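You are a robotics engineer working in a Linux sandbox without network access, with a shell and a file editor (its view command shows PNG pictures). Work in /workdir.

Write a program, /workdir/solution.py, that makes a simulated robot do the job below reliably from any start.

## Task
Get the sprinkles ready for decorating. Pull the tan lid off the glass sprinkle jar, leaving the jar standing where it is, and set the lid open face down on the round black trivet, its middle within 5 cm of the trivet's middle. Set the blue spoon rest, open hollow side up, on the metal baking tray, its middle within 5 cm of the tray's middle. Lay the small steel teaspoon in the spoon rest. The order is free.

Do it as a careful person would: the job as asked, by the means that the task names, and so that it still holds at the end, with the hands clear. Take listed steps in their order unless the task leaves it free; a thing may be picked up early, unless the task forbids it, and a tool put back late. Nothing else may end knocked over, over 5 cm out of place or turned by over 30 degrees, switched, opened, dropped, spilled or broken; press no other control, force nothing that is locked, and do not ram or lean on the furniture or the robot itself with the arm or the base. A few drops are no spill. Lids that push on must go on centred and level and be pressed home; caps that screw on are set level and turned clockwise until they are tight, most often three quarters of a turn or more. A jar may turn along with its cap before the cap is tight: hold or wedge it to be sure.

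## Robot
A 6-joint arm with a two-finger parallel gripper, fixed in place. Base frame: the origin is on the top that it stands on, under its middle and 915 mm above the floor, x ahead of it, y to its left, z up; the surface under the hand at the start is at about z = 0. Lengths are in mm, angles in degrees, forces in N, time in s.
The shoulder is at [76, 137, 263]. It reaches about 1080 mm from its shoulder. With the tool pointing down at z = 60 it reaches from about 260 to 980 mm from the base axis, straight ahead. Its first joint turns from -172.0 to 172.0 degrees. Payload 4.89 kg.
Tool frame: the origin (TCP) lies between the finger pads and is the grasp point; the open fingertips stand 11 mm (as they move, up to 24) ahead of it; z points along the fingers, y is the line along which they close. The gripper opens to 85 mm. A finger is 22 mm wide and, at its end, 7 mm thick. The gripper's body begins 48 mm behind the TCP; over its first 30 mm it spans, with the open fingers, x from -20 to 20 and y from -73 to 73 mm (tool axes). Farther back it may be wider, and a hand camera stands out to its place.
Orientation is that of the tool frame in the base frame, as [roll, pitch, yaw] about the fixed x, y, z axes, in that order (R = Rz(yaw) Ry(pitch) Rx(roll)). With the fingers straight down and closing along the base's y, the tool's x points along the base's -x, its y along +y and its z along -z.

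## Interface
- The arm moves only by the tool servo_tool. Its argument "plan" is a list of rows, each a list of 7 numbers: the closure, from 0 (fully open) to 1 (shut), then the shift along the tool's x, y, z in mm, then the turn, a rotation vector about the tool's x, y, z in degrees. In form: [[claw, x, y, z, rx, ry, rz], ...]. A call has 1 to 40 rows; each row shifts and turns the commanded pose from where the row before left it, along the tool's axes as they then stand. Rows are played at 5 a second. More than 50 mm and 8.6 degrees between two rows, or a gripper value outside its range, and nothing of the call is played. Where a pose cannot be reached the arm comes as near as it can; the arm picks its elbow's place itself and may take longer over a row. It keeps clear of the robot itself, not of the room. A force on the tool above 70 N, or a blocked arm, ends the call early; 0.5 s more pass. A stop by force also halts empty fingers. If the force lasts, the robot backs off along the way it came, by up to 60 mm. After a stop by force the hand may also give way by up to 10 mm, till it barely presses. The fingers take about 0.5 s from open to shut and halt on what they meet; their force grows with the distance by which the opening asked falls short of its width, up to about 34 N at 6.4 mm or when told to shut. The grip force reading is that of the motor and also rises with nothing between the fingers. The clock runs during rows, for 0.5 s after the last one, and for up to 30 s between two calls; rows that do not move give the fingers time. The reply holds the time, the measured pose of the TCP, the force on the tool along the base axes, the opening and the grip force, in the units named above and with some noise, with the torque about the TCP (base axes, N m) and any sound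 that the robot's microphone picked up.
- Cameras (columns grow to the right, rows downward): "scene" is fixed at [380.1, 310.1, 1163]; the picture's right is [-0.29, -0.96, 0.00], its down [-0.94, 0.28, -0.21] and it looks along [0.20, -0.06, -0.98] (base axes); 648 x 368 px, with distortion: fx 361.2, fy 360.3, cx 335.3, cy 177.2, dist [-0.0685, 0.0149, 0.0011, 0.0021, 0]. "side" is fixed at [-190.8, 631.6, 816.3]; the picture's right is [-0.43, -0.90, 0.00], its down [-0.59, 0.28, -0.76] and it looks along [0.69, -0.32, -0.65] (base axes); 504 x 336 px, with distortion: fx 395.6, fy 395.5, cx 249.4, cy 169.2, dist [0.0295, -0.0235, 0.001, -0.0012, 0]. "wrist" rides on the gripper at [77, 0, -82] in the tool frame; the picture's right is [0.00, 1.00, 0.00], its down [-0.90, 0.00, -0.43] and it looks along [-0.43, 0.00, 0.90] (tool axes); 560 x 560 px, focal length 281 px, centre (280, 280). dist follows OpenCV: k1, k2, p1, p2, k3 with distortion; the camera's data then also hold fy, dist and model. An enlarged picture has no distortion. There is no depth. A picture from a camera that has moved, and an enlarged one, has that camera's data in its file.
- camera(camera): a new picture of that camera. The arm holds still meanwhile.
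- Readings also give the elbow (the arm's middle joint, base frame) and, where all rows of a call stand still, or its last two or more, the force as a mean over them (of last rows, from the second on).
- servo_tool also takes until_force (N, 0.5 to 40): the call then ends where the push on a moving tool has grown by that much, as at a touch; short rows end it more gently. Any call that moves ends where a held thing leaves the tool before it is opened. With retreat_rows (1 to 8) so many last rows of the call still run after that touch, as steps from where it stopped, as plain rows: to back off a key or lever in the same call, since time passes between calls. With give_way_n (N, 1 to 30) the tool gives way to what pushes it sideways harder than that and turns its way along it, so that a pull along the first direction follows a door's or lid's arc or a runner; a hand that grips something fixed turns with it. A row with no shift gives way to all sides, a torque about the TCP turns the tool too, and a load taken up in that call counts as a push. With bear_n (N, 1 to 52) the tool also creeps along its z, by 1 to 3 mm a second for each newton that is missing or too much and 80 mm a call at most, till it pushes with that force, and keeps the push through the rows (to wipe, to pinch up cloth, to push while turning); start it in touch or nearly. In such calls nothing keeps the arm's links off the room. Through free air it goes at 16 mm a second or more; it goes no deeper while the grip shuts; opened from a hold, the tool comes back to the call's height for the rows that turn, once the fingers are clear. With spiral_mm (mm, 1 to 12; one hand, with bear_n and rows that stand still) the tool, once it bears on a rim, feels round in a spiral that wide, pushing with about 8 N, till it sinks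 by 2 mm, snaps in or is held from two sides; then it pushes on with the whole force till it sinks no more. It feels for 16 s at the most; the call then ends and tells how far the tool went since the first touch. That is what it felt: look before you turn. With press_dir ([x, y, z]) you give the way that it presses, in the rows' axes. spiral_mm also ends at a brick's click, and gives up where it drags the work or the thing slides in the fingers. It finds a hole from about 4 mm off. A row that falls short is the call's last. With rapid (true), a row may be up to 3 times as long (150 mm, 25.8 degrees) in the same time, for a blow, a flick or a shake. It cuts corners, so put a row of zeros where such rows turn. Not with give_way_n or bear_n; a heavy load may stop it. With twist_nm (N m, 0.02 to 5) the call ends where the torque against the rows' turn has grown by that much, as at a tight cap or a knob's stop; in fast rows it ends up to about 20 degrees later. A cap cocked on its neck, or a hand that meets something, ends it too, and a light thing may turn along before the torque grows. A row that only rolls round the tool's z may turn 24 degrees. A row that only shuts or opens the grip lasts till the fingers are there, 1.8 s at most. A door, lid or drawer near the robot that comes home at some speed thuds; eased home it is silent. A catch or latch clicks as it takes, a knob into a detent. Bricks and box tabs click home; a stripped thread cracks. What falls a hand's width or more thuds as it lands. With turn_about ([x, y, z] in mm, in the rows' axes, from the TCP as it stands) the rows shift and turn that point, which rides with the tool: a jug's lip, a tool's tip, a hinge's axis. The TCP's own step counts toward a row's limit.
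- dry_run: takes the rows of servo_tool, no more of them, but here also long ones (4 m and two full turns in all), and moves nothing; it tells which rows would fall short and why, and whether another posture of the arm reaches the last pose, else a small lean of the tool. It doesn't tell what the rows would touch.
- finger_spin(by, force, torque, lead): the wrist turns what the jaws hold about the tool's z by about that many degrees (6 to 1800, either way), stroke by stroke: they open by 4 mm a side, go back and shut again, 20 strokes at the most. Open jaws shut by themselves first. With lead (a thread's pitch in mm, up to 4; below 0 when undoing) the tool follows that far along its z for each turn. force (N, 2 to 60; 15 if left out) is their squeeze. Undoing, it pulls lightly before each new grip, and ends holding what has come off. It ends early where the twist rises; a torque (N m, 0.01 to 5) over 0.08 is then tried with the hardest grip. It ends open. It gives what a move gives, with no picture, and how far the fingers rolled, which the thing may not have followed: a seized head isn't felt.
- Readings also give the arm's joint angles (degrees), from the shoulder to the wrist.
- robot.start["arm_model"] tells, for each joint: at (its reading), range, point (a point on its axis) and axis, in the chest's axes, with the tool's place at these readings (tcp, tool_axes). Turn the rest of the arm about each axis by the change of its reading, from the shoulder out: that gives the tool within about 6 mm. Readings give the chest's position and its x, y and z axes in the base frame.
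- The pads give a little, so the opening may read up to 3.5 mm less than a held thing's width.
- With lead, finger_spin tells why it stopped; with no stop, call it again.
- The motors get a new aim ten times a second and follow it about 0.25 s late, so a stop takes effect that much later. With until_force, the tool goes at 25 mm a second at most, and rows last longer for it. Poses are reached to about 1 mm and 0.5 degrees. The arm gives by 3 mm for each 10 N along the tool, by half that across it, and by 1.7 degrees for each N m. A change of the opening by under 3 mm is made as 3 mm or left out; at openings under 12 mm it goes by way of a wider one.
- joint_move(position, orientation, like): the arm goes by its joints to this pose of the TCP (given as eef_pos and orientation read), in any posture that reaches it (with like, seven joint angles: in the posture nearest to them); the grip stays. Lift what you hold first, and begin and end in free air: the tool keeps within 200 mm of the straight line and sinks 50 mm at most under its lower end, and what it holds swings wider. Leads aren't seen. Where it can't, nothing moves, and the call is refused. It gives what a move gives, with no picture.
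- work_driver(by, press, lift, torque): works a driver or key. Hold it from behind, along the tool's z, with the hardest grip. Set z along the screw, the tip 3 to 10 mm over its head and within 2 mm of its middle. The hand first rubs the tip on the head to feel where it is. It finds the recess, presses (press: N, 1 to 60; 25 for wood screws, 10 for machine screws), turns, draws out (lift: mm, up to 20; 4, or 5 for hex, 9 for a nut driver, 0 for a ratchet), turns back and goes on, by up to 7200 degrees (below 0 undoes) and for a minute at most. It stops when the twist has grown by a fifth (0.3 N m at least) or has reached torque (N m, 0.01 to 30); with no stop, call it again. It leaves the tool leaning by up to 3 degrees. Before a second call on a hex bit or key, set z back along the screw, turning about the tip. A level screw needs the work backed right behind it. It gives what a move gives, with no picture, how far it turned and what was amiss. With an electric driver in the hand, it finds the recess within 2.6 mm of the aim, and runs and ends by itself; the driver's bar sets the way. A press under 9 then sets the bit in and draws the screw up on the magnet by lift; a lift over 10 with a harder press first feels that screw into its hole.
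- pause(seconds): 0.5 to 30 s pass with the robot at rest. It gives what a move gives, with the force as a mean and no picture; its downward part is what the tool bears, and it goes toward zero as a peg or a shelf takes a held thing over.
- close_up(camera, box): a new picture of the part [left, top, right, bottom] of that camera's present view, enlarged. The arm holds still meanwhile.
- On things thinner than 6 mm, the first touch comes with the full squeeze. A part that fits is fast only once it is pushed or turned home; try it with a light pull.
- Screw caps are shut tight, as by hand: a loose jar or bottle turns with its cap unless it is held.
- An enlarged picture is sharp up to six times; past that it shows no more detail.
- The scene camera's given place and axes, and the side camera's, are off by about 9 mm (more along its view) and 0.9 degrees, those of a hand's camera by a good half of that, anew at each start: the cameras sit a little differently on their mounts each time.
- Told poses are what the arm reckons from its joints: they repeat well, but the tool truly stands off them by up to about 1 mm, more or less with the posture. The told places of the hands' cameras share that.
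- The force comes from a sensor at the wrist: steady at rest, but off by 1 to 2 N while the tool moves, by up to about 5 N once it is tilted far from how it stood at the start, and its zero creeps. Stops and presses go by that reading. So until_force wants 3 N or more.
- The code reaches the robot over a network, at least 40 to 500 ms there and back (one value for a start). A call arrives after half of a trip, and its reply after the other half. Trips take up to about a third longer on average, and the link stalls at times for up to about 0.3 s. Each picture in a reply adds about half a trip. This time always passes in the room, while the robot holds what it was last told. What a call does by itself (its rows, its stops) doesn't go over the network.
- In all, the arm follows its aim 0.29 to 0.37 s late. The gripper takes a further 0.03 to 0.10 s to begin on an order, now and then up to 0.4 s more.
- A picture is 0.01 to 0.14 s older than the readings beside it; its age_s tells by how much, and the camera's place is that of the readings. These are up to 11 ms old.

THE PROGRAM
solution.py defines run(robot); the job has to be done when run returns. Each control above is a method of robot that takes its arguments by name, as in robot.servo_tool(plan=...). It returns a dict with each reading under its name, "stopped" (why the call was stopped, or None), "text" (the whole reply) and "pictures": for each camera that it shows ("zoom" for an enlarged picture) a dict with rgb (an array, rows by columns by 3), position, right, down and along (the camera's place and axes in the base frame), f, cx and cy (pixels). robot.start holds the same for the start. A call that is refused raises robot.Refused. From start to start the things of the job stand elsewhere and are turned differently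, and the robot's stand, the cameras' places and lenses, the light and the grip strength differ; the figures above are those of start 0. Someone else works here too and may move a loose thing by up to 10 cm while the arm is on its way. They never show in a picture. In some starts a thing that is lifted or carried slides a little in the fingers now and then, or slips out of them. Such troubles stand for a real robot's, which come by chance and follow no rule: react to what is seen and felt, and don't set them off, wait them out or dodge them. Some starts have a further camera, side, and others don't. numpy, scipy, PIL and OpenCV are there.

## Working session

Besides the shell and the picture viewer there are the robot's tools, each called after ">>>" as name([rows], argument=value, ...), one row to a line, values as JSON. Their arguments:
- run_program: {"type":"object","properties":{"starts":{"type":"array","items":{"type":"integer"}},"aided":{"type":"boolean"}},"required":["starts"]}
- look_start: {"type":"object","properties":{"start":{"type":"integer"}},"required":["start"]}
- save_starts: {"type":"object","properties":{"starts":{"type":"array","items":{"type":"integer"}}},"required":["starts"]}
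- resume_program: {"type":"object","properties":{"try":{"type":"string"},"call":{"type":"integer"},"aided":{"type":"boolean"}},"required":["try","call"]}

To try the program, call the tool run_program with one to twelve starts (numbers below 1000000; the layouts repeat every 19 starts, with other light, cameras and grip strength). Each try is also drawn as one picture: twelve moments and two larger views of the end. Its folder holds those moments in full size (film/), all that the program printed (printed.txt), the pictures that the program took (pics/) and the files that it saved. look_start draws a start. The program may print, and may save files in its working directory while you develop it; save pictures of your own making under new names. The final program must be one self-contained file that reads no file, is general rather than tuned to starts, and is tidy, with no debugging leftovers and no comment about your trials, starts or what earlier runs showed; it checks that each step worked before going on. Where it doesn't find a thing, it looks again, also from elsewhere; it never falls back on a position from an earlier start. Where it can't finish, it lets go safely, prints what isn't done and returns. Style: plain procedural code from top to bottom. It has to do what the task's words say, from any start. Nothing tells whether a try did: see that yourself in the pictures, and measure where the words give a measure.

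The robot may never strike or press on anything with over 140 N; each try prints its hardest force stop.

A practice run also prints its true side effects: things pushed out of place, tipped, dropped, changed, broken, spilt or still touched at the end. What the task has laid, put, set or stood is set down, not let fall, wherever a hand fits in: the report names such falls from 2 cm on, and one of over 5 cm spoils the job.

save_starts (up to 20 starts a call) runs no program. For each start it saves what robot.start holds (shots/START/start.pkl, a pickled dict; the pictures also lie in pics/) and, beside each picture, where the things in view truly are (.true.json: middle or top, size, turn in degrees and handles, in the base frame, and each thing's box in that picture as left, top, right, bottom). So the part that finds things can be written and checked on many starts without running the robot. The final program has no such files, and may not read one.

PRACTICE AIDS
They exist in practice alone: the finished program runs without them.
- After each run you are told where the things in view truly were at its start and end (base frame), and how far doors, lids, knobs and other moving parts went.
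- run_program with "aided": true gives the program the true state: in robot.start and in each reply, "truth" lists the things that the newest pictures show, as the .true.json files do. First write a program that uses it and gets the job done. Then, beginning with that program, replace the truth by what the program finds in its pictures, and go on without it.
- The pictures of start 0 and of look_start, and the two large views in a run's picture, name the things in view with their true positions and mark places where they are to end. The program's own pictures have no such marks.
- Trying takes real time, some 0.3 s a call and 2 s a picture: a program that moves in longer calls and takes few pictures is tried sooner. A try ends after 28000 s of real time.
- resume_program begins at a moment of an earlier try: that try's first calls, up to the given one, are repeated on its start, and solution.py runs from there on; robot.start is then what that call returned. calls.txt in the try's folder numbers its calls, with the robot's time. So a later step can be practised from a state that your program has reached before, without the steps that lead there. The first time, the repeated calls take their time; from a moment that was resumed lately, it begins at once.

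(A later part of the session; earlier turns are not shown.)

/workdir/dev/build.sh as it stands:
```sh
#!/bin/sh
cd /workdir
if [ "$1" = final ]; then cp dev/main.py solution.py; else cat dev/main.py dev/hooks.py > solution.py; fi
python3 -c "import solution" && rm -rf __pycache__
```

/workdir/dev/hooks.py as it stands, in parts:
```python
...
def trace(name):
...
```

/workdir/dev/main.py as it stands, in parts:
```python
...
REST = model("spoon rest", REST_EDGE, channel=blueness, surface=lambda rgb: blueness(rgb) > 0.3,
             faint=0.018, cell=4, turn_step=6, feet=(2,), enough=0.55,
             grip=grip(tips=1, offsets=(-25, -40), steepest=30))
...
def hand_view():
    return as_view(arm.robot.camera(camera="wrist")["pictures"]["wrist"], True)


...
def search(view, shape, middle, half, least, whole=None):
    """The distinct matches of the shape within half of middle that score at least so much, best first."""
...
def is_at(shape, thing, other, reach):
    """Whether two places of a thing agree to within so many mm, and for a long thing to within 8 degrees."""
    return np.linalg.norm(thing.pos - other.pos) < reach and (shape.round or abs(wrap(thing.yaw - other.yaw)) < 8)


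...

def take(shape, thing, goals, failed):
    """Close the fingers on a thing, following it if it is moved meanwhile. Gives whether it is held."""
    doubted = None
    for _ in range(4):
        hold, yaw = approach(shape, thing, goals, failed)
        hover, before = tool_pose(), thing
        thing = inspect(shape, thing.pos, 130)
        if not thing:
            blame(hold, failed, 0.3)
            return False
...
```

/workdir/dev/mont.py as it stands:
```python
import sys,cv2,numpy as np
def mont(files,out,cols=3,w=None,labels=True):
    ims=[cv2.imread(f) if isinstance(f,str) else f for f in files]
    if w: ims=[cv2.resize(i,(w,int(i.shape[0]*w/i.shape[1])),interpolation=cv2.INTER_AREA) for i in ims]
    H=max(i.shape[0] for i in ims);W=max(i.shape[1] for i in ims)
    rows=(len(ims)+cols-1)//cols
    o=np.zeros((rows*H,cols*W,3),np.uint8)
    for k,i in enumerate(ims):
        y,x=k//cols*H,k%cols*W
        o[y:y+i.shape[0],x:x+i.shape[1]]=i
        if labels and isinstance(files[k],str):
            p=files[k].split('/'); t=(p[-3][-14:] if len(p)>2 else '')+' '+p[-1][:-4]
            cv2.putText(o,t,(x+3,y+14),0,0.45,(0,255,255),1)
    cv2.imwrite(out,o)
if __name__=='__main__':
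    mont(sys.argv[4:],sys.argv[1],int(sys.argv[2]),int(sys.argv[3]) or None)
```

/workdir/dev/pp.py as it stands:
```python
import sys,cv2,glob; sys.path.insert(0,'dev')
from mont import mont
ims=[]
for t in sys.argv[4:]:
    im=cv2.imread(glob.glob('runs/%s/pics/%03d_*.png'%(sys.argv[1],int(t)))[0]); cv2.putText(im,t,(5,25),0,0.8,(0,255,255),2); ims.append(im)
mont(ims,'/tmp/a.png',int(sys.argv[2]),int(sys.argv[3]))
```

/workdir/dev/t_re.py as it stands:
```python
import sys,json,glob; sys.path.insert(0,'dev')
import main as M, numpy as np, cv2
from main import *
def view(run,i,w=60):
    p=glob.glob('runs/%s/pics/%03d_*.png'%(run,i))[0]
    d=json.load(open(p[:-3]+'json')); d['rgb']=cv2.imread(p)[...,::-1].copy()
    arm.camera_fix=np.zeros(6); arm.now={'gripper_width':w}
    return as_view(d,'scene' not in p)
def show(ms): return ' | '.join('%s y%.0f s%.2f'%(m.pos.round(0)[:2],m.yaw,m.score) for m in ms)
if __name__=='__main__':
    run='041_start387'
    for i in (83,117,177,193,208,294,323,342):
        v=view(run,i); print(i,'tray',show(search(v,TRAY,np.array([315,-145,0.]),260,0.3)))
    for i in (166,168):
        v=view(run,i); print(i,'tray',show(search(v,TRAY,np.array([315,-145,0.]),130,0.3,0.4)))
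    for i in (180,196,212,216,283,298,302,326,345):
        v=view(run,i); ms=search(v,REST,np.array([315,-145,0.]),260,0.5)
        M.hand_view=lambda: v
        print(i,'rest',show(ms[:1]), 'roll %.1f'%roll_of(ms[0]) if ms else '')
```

View /workdir/runs/044_start396/film.png

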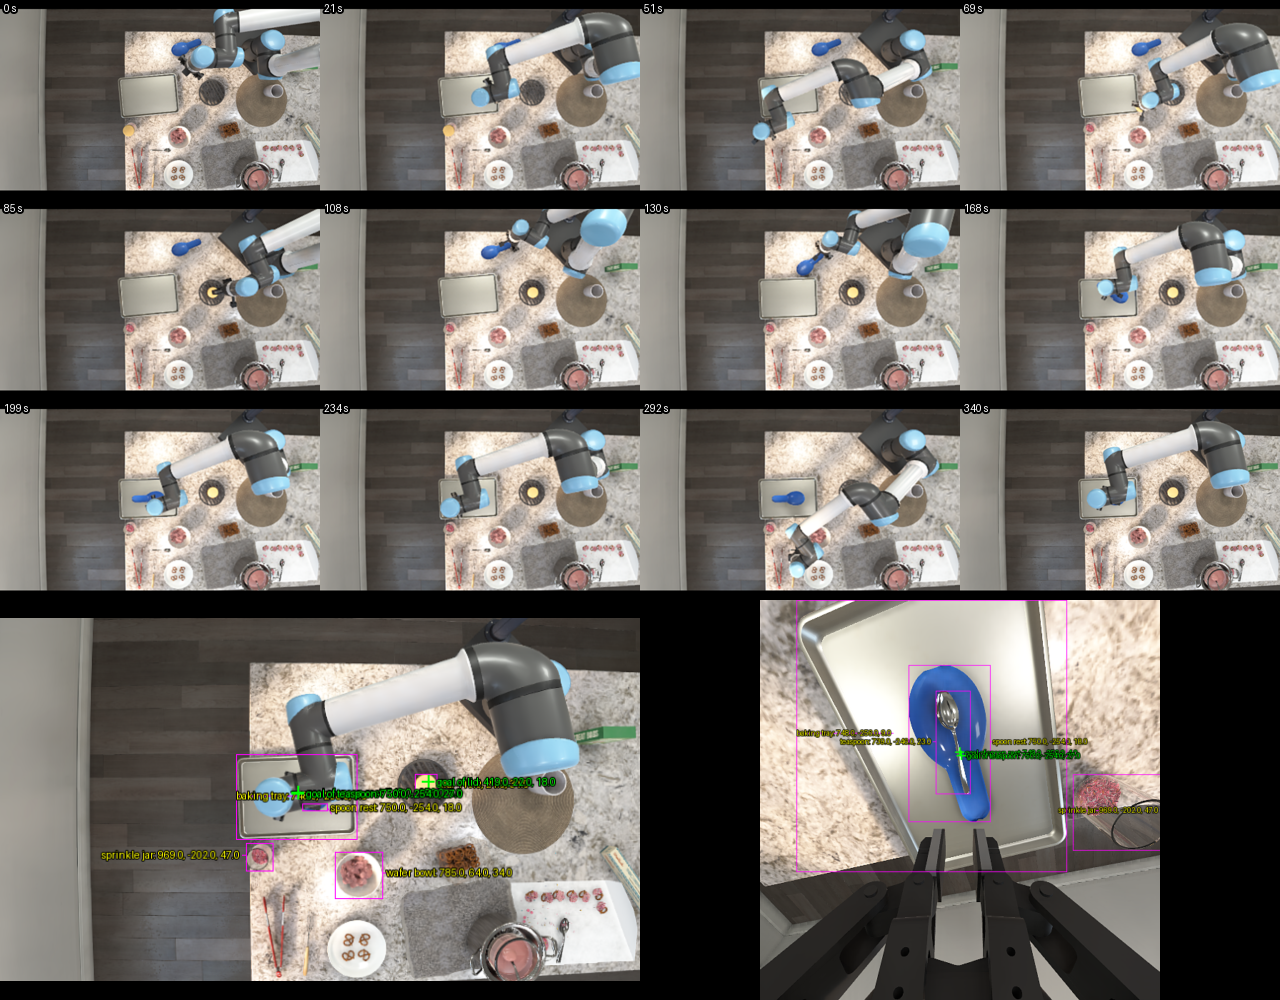

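View /workdir/runs/044_start398/film.png

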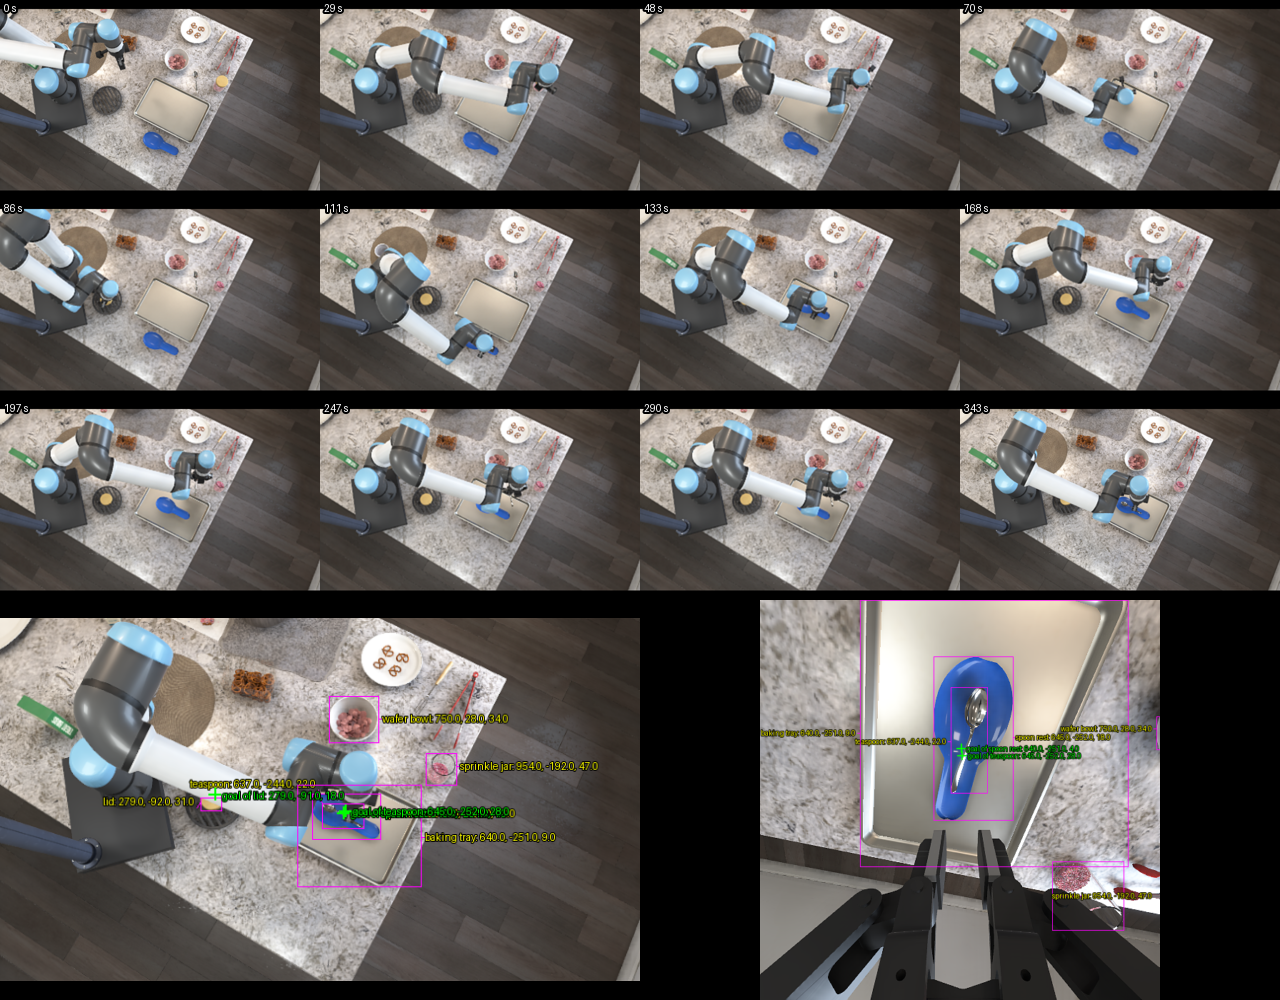

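View /workdir/runs/044_start400/film.png

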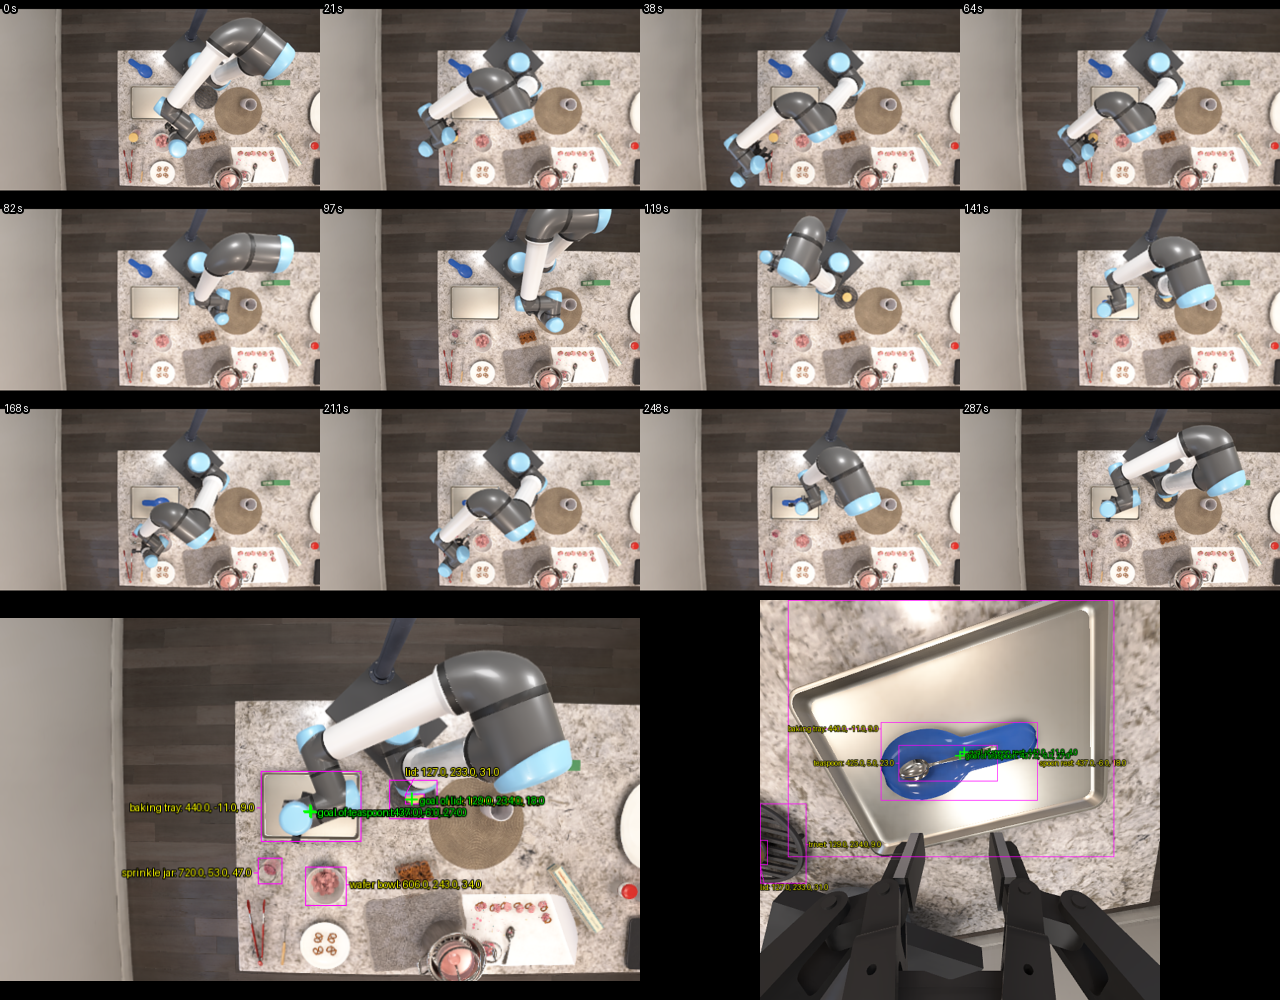

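```bash
cd /workdir; cmp solution.py runs/044_start408/solution.py && echo "same file as tried"; for s in 396 398 400 403; do echo $s: $(ls runs/044_start$s/pics | grep -v json | sed 's/_wrist.png//; s/_zoom.png/z/; s/_scene.png/s/; s/_side.png/d/' | tr '\n' ' '); done
```

```text
same file as tried
396: 000s 000d 000 004 008 011 015 019 023 029 032 042 045 047 050 052 055 064 068 072 076 080 086 090 093 095 106 110 114 119 122 126 128 130 133 135 144 147 148 160 163 164 167 168 172 173z 174z 175z 179 180z 181z 184 185z 186z 187z 188z 192 193z 194z 195z 199 201z 205 216 217 221 222z 226 227z 232 240 249 250 251z 255 258 261 264 265 268 269 270z
398: 000s 000d 000 004 008 011 015 019 024 029 033 044 046 049 052 054 057 059 069 073 076 080 085 090 094 097 099 102 111 115 116 119 120 124 125z 130 131z 136 147 148 152 153z 157 159z 164 176 177 180 181z 182z 187 188z 196 197 200 201z 206 207z 215 216 219 220z 221z 225 226z 232 240 248 249 250z 254 257 260 263 264 267 268 270z
400: 000s 000d 000 004 008 011 031 035 039 045 050 058 067 070 073 075 077 080 082 107 119 120s 124 127 132 137 140 144 146 148 151 160 163 164 167 168 172 173z 178 179z 184 197 198 202 203z 208 209z 217 218 221 222z 227 228z 232 242 251 252 253z 281 325 328 331 332 335 336 337z
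403: 000s 000d 000 004 008 011 031 035 039 043 049 052 062 064 067 069 072 074 077 079 114 127 132 133s 136 141 150 153 158 163 166 169 172 174 176 178 187 191 192 195 196 199 200z 202z 203z 204z 207 208z 209z 210z 211z 215 216z 217z 220 221z 223z 224z 227 228z 229z 230z 231z 235 236z 240 241z 246 261 265 269 278 279 280z 298 302 306 309 310 313 314 315z
```

```bash
cd /workdir; python3 - <<'E'
import sys,cv2,glob; sys.path.insert(0,'dev')
from mont import mont
ims=[]
for s,ts in ((396,(72,80,90,93,95,106,110,114,122,126,128,130,133,135,144,147,148,160)),(398,(136,147,152,164,176,180,196,200,215,219,232,240)),(400,(178,184,197,202,208,217,221,227,232,242,251,335))):
    for t in ts:
        im=cv2.imread(glob.glob('runs/044_start%d/pics/%03d_*.png'%(s,t))[0]); cv2.putText(im,'%d:%d'%(s,t),(5,40),0,1.3,(0,255,255),3); ims.append(im)
mont(ims,'/tmp/a.png',6,270)
E
sed -n 62,125p runs/044_start396/calls.txt | tr '\n' ';' | cut -c1-1800
```

```text
62 98.0 s dry_run;63 100.8 s servo_tool;64 102.1 s servo_tool;65 102.4 s camera;66 103.9 s servo_tool;67 108.3 s servo_tool;68 111.1 s servo_tool;69 111.4 s camera;70 112.9 s pause;71 114.9 s servo_tool;72 115.2 s camera;73 115.8 s dry_run;74 117.5 s servo_tool;75 117.8 s camera;76 120.3 s servo_tool;77 120.6 s camera;78 122.1 s servo_tool;79 124.4 s servo_tool;80 126.6 s servo_tool;81 128.0 s servo_tool;82 129.5 s servo_tool;83 130.9 s servo_tool;84 131.2 s dry_run;85 134.7 s servo_tool;86 134.9 s camera;87 136.0 s dry_run;88 139.3 s servo_tool;89 139.6 s camera;90 140.3 s dry_run;91 142.2 s servo_tool;92 143.6 s servo_tool;93 143.9 s camera;94 145.4 s servo_tool;95 149.8 s servo_tool;96 152.6 s servo_tool;97 152.9 s camera;98 154.4 s pause;99 156.4 s servo_tool;100 156.7 s camera;101 157.2 s dry_run;102 159.0 s servo_tool;103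 159.2 s camera;104 161.8 s servo_tool;105 162.1 s camera;106 164.7 s servo_tool;107 165.1 s camera;108 167.6 s servo_tool;109 167.9 s camera;110 170.1 s servo_tool;111 170.4 s camera;112 172.9 s servo_tool;113 175.0 s servo_tool;114 176.4 s servo_tool;115 177.9 s servo_tool;116 179.3 s servo_tool;117 179.7 s dry_run;118 181.8 s servo_tool;119 182.1 s camera;120 183.2 s dry_run;121 185.1 s servo_tool;122 185.4 s camera;123 186.1 s camera;124 186.6 s dry_run;125 188.3 s servo_tool;
```

View /tmp/a.png

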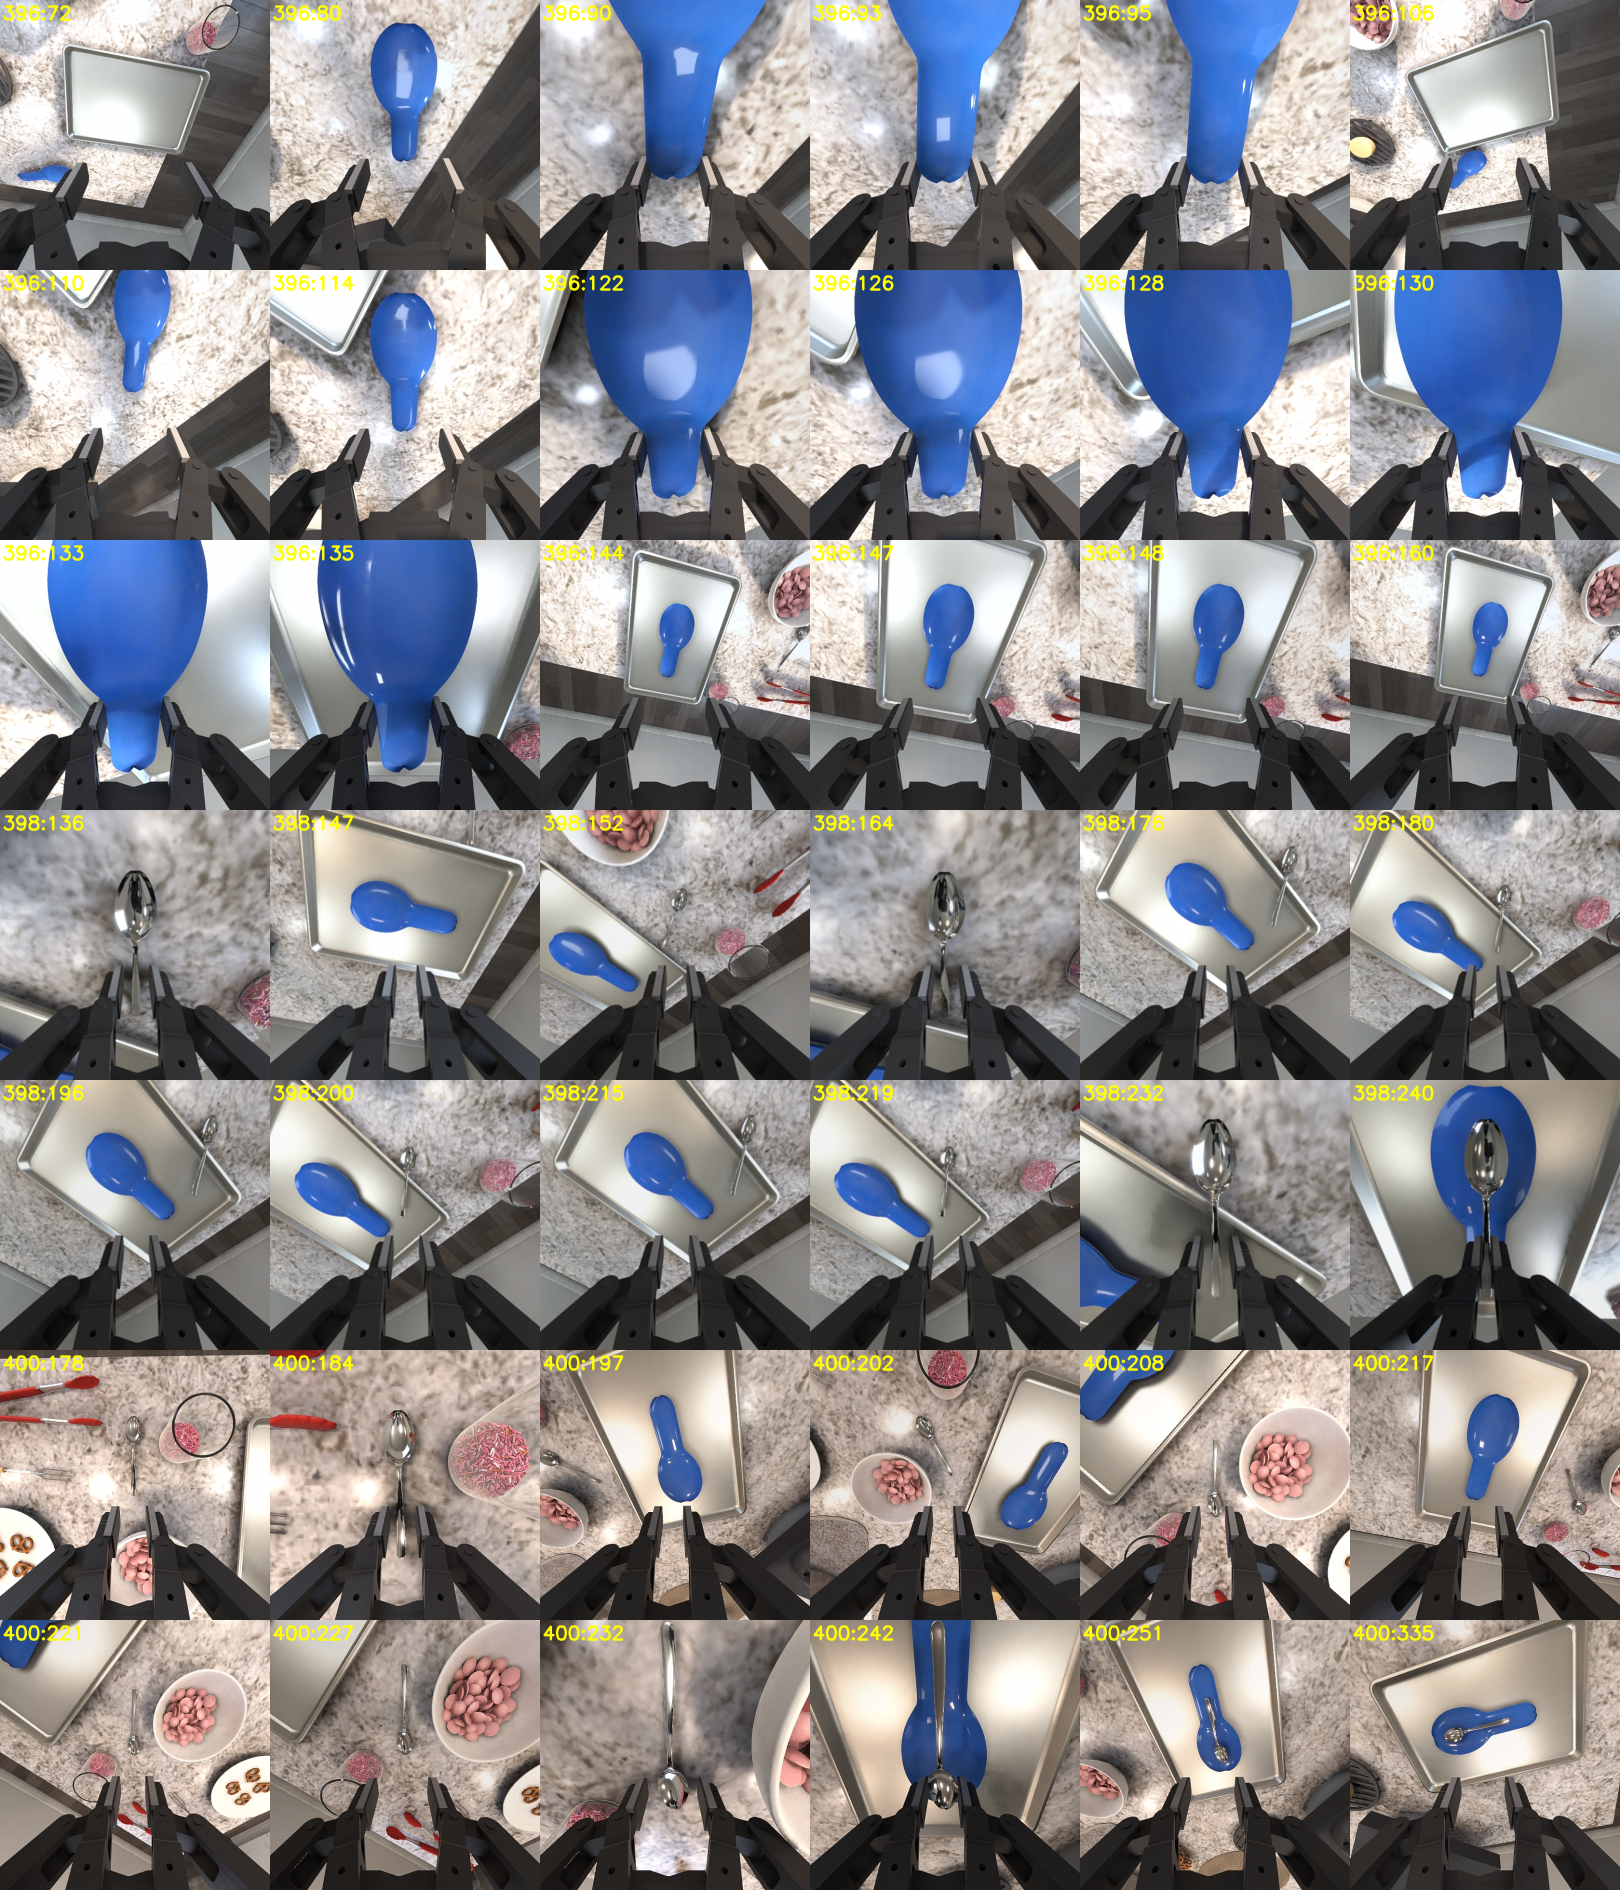

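```bash
cd /workdir; cat > dev/t_396.py <<'E'
from t_re import *
run='044_start396'
for i in (76,80):
    v=view(run,i); ms=search(v,REST,np.array([330,-320,0.]),260,0.3); print(i,show(ms), v.position.round(0))
th=ms[0]
for i in (86,90):
    v=view(run,i,65); print(i,v.position.round(0),'near:',show(search(v,REST,th.pos,7,0.05,whole=0.4)),'  wide:',show(search(v,REST,th.pos,110,0.2,whole=0.4)))
E
cd dev; sed -i "s#glob.glob('runs/#glob.glob('/workdir/runs/#" t_re.py; python3 t_396.py; cd ..; python3 dev/pp.py 044_start396 4 400 76 80 86 90
echo; echo "pre-close check scores and first seat scores in traced runs:"; python3 - <<'E'
import re,glob
for name in ('spoon rest','lid'):
    chk=[];st=[]
    for d in sorted(glob.glob('/workdir/runs/0[34]*_start*')):
        try: L=open(d+'/trace.txt').read().split('\n')
        except: continue
        for i,l in enumerate(L):
            if ' take (%s'%name in l and '-> True' in l:
                s=[x for x in L[max(0,i-4):i] if ' seat ' in x]
                c=[x for x in L[max(0,i-14):i] if 'search (view, %s'%name in x and ', 7)' in x]
                if s: st.append((float(re.search(r' s([-\d.]+)',s[-1].split('->')[1].split('tipped')[1])[1]),d[-12:]))
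                if c:
                    m=re.search(r' s([\d.]+)',c[-1].split('->')[1]); chk.append((float(m[1]) if m else 0,d[-12:]))
    print(name,len(chk),'check',sorted(chk)[:8]); print(name,len(st),'seat',sorted(st)[:8])
E
```

```text
76 [ 315. -321.] y339 s0.91 [ 395. -284.  296.]
80 [ 315. -318.] y339 s0.88 | [ 406. -354.] y158 s0.54 [ 367. -339.  229.]
86 [ 368. -340.  105.] near:    wide: [ 384. -353.] y337 s0.85 | [ 289. -314.] y158 s0.33
90 [ 368. -340.  105.] near: [ 292. -308.] y154 s0.38   wide: [ 385. -352.] y335 s0.85 | [ 292. -308.] y154 s0.38

pre-close check scores and first seat scores in traced runs:
spoon rest 80 check [(0.54, '035_start210'), (0.55, '033_start194'), (0.55, '040_start243'), (0.56, 's/032_start9'), (0.57, '035_start211'), (0.57, 's/032_start9'), (0.58, '035_start209'), (0.61, '033_start193')]
spoon rest 80 seat [(0.5, '/031_start11'), (0.5, '/031_start12'), (0.5, '/031_start13'), (0.52, '/031_start16'), (0.53, '/031_start11'), (0.53, '/031_start15'), (0.53, '/031_start16'), (0.54, '/031_start11')]
lid 77 check [(0.32, 's/031_start9'), (0.35, '035_start210'), (0.36, '035_start213'), (0.41, '035_start218'), (0.41, '039_start228'), (0.42, '035_start218'), (0.42, '035_start218'), (0.42, '035_start218')]
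lid 82 seat [(0.44, '033_start193'), (0.48, '040_start254'), (0.51, '033_start197'), (0.52, '039_start235'), (0.53, '033_start202'), (0.53, '035_start218'), (0.54, '035_start218'), (0.54, '035_start218')]
```

View /tmp/a.png

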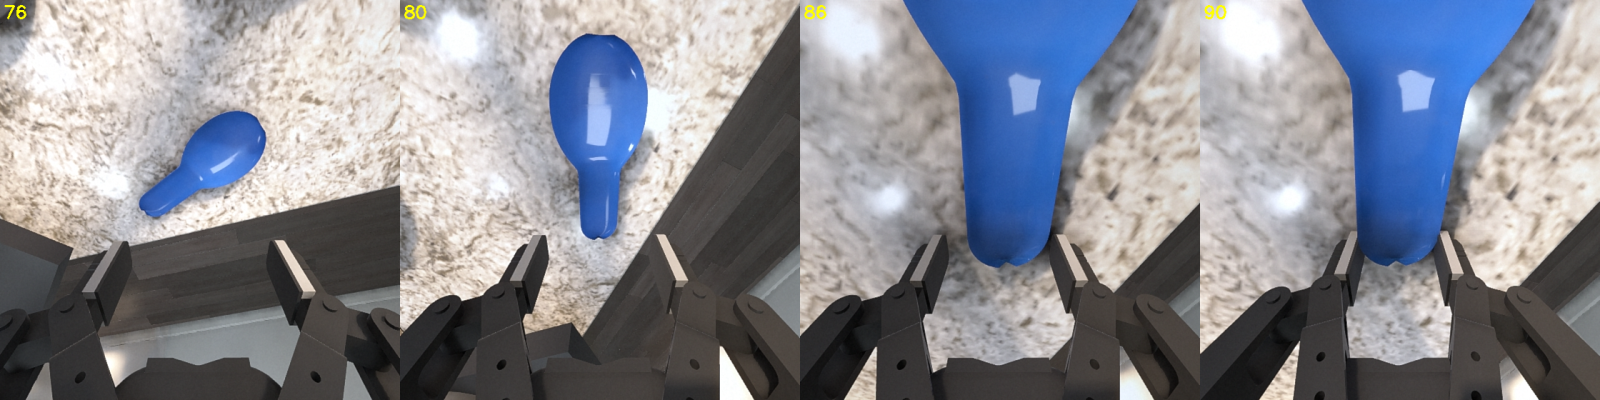

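```bash
cd /workdir; cmp dev/main.py solution.py && echo same; python3 - <<'E'
import re,glob,numpy as np
for name in ('spoon rest','lid','teaspoon'):
    R=[]
    for d in sorted(glob.glob('/workdir/runs/0[34]*_start*')):
        try: L=open(d+'/trace.txt').read().split('\n')
        except: continue
        last=None
        for l in L:
            if 'search (view, %s,'%name not in l: continue
            a,b=l.split('->',1)
            m=re.search(r'\[([-\d.]+), ([-\d.]+), ([-\d.]+)\] y(-?\d+) s([\d.]+)',b)
            m=[float(x) for x in m.groups()] if m else None
            if ', 7)' in a:
                p=[float(x) for x in re.search(r'\[([-\d.]+), ([-\d.]+), ([-\d.]+)\]',a).groups()]
                if m and last: R.append((round(float(np.hypot(m[0]-p[0],m[1]-p[1])),1),abs((m[3]-last[3]+180)%360-180),abs(m[2]-p[2]),m[4],d[-12:]))
            elif m: last=m
    print(name,len(R)); print('  dist',sorted(R,reverse=True)[:5]); print('  yaw ',sorted(R,key=lambda r:-r[1])[:4]); print('  dz  ',sorted(R,key=lambda r:-r[2])[:3])
E
grep -n "doubted" dev/main.py
```

```text
same
spoon rest 80
  dist [(10.1, 0.0, 0.0, 0.69, '040_start251'), (7.2, 2.0, 0.0, 0.61, '033_start193'), (7.0, 1.0, 0.0, 0.7, '039_start229'), (6.9, 2.0, 0.0, 0.54, '035_start210'), (6.8, 2.0, 0.0, 0.63, 's/031_start9')]
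  yaw  [(3.2, 3.0, 0.0, 0.85, '035_start211'), (3.8, 3.0, 0.0, 0.57, '035_start211'), (4.7, 3.0, 0.0, 0.63, '040_start248'), (4.9, 2.0, 0.0, 0.65, '/031_start11')]
  dz   [(2.9, 1.0, 0.0, 0.7, '/031_start10'), (4.9, 2.0, 0.0, 0.65, '/031_start11'), (5.5, 2.0, 0.0, 0.62, '/031_start11')]
lid 77
  dist [(3.0, 0.0, 0.0, 0.43, '035_start209'), (2.7, 0.0, 0.0, 0.32, 's/031_start9'), (2.2, 0.0, 0.0, 0.55, '039_start234'), (2.2, 0.0, 0.0, 0.46, '033_start194'), (2.0, 0.0, 0.0, 0.41, '039_start228')]
  yaw  [(1.0, 0.0, 0.0, 0.82, '/031_start10'), (1.9, 0.0, 0.0, 0.57, '/031_start11'), (0.9, 0.0, 0.0, 0.8, '/031_start12'), (0.4, 0.0, 0.0, 0.8, '/031_start13')]
  dz   [(1.0, 0.0, 0.0, 0.82, '/031_start10'), (1.9, 0.0, 0.0, 0.57, '/031_start11'), (0.9, 0.0, 0.0, 0.8, '/031_start12')]
teaspoon 74
  dist [(4.3, 1.0, 0.0, 0.63, '040_start242'), (3.0, 3.0, 0.0, 0.6, '035_start224'), (3.0, 2.0, 0.0, 0.33, '035_start213'), (2.4, 2.0, 0.0, 0.56, '033_start192'), (2.1, 1.0, 0.0, 0.55, '040_start257')]
  yaw  [(3.0, 3.0, 0.0, 0.6, '035_start224'), (2.4, 2.0, 0.0, 0.56, '033_start192'), (3.0, 2.0, 0.0, 0.33, '035_start213'), (0.9, 1.0, 0.0, 0.61, '/031_start11')]
  dz   [(0.9, 1.0, 0.0, 0.61, '/031_start11'), (0.9, 1.0, 0.0, 0.62, '/031_start11'), (1.1, 0.0, 0.0, 0.59, '/031_start12')]
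766:    doubted = None
783:        if doubted and is_at(shape, thing, doubted, 5) or search(hand_view(), shape, thing.pos, 7, 0.3, whole=0.4):
793:        doubted = thing
```

```bash
cd /workdir; cp dev/main.py dev/main_v7.py; python3 - <<'E'
p='dev/main.py'; s=open(p).read()
def rep(a,b,n=1):
    global s
    assert s.count(a)==n,(a,s.count(a))
    s=s.replace(a,b)
rep('''or search(hand_view(), shape, thing.pos, 7, 0.3, whole=0.4):
''','''or is_still_there(shape, thing):
''')
rep('''def take(shape, thing, goals, failed):
''','''def is_still_there(shape, thing):
    """Whether a thing between the open fingers lies as it did when it was seen from above."""
    return any(is_at(shape, match, thing, 14) for match in search(hand_view(), shape, thing.pos, 7, 0.3, whole=0.4))


def take(shape, thing, goals, failed):
''')
open(p,'w').write(s)
E
cat > dev/t_still.py <<'E'
from t_re import *
run='044_start396'
for hover,lows in ((80,(86,90)),(114,(119,))):
    th=search(view(run,hover),REST,np.array([400,-330,0.]),260,0.5)[0]
    for i in lows:
        v=view(run,i,65); M.hand_view=lambda: v
        print(hover,i,'old check',bool(search(v,REST,th.pos,7,0.3,whole=0.4)),'new check',is_still_there(REST,th))
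E
(cd dev; python3 t_still.py); diff dev/main_v7.py dev/main.py; awk 'length>120' dev/main.py | wc -l; dev/build.sh final; cmp dev/main.py solution.py && echo final
```

```text
80 86 old check False new check False
80 90 old check True new check False
114 119 old check True new check True
763a764,768
> def is_still_there(shape, thing):
>     """Whether a thing between the open fingers lies as it did when it was seen from above."""
>     return any(is_at(shape, match, thing, 14) for match in search(hand_view(), shape, thing.pos, 7, 0.3, whole=0.4))
> 
> 
783c788
<         if doubted and is_at(shape, thing, doubted, 5) or search(hand_view(), shape, thing.pos, 7, 0.3, whole=0.4):
---
>         if doubted and is_at(shape, thing, doubted, 5) or is_still_there(shape, thing):
0
final
```

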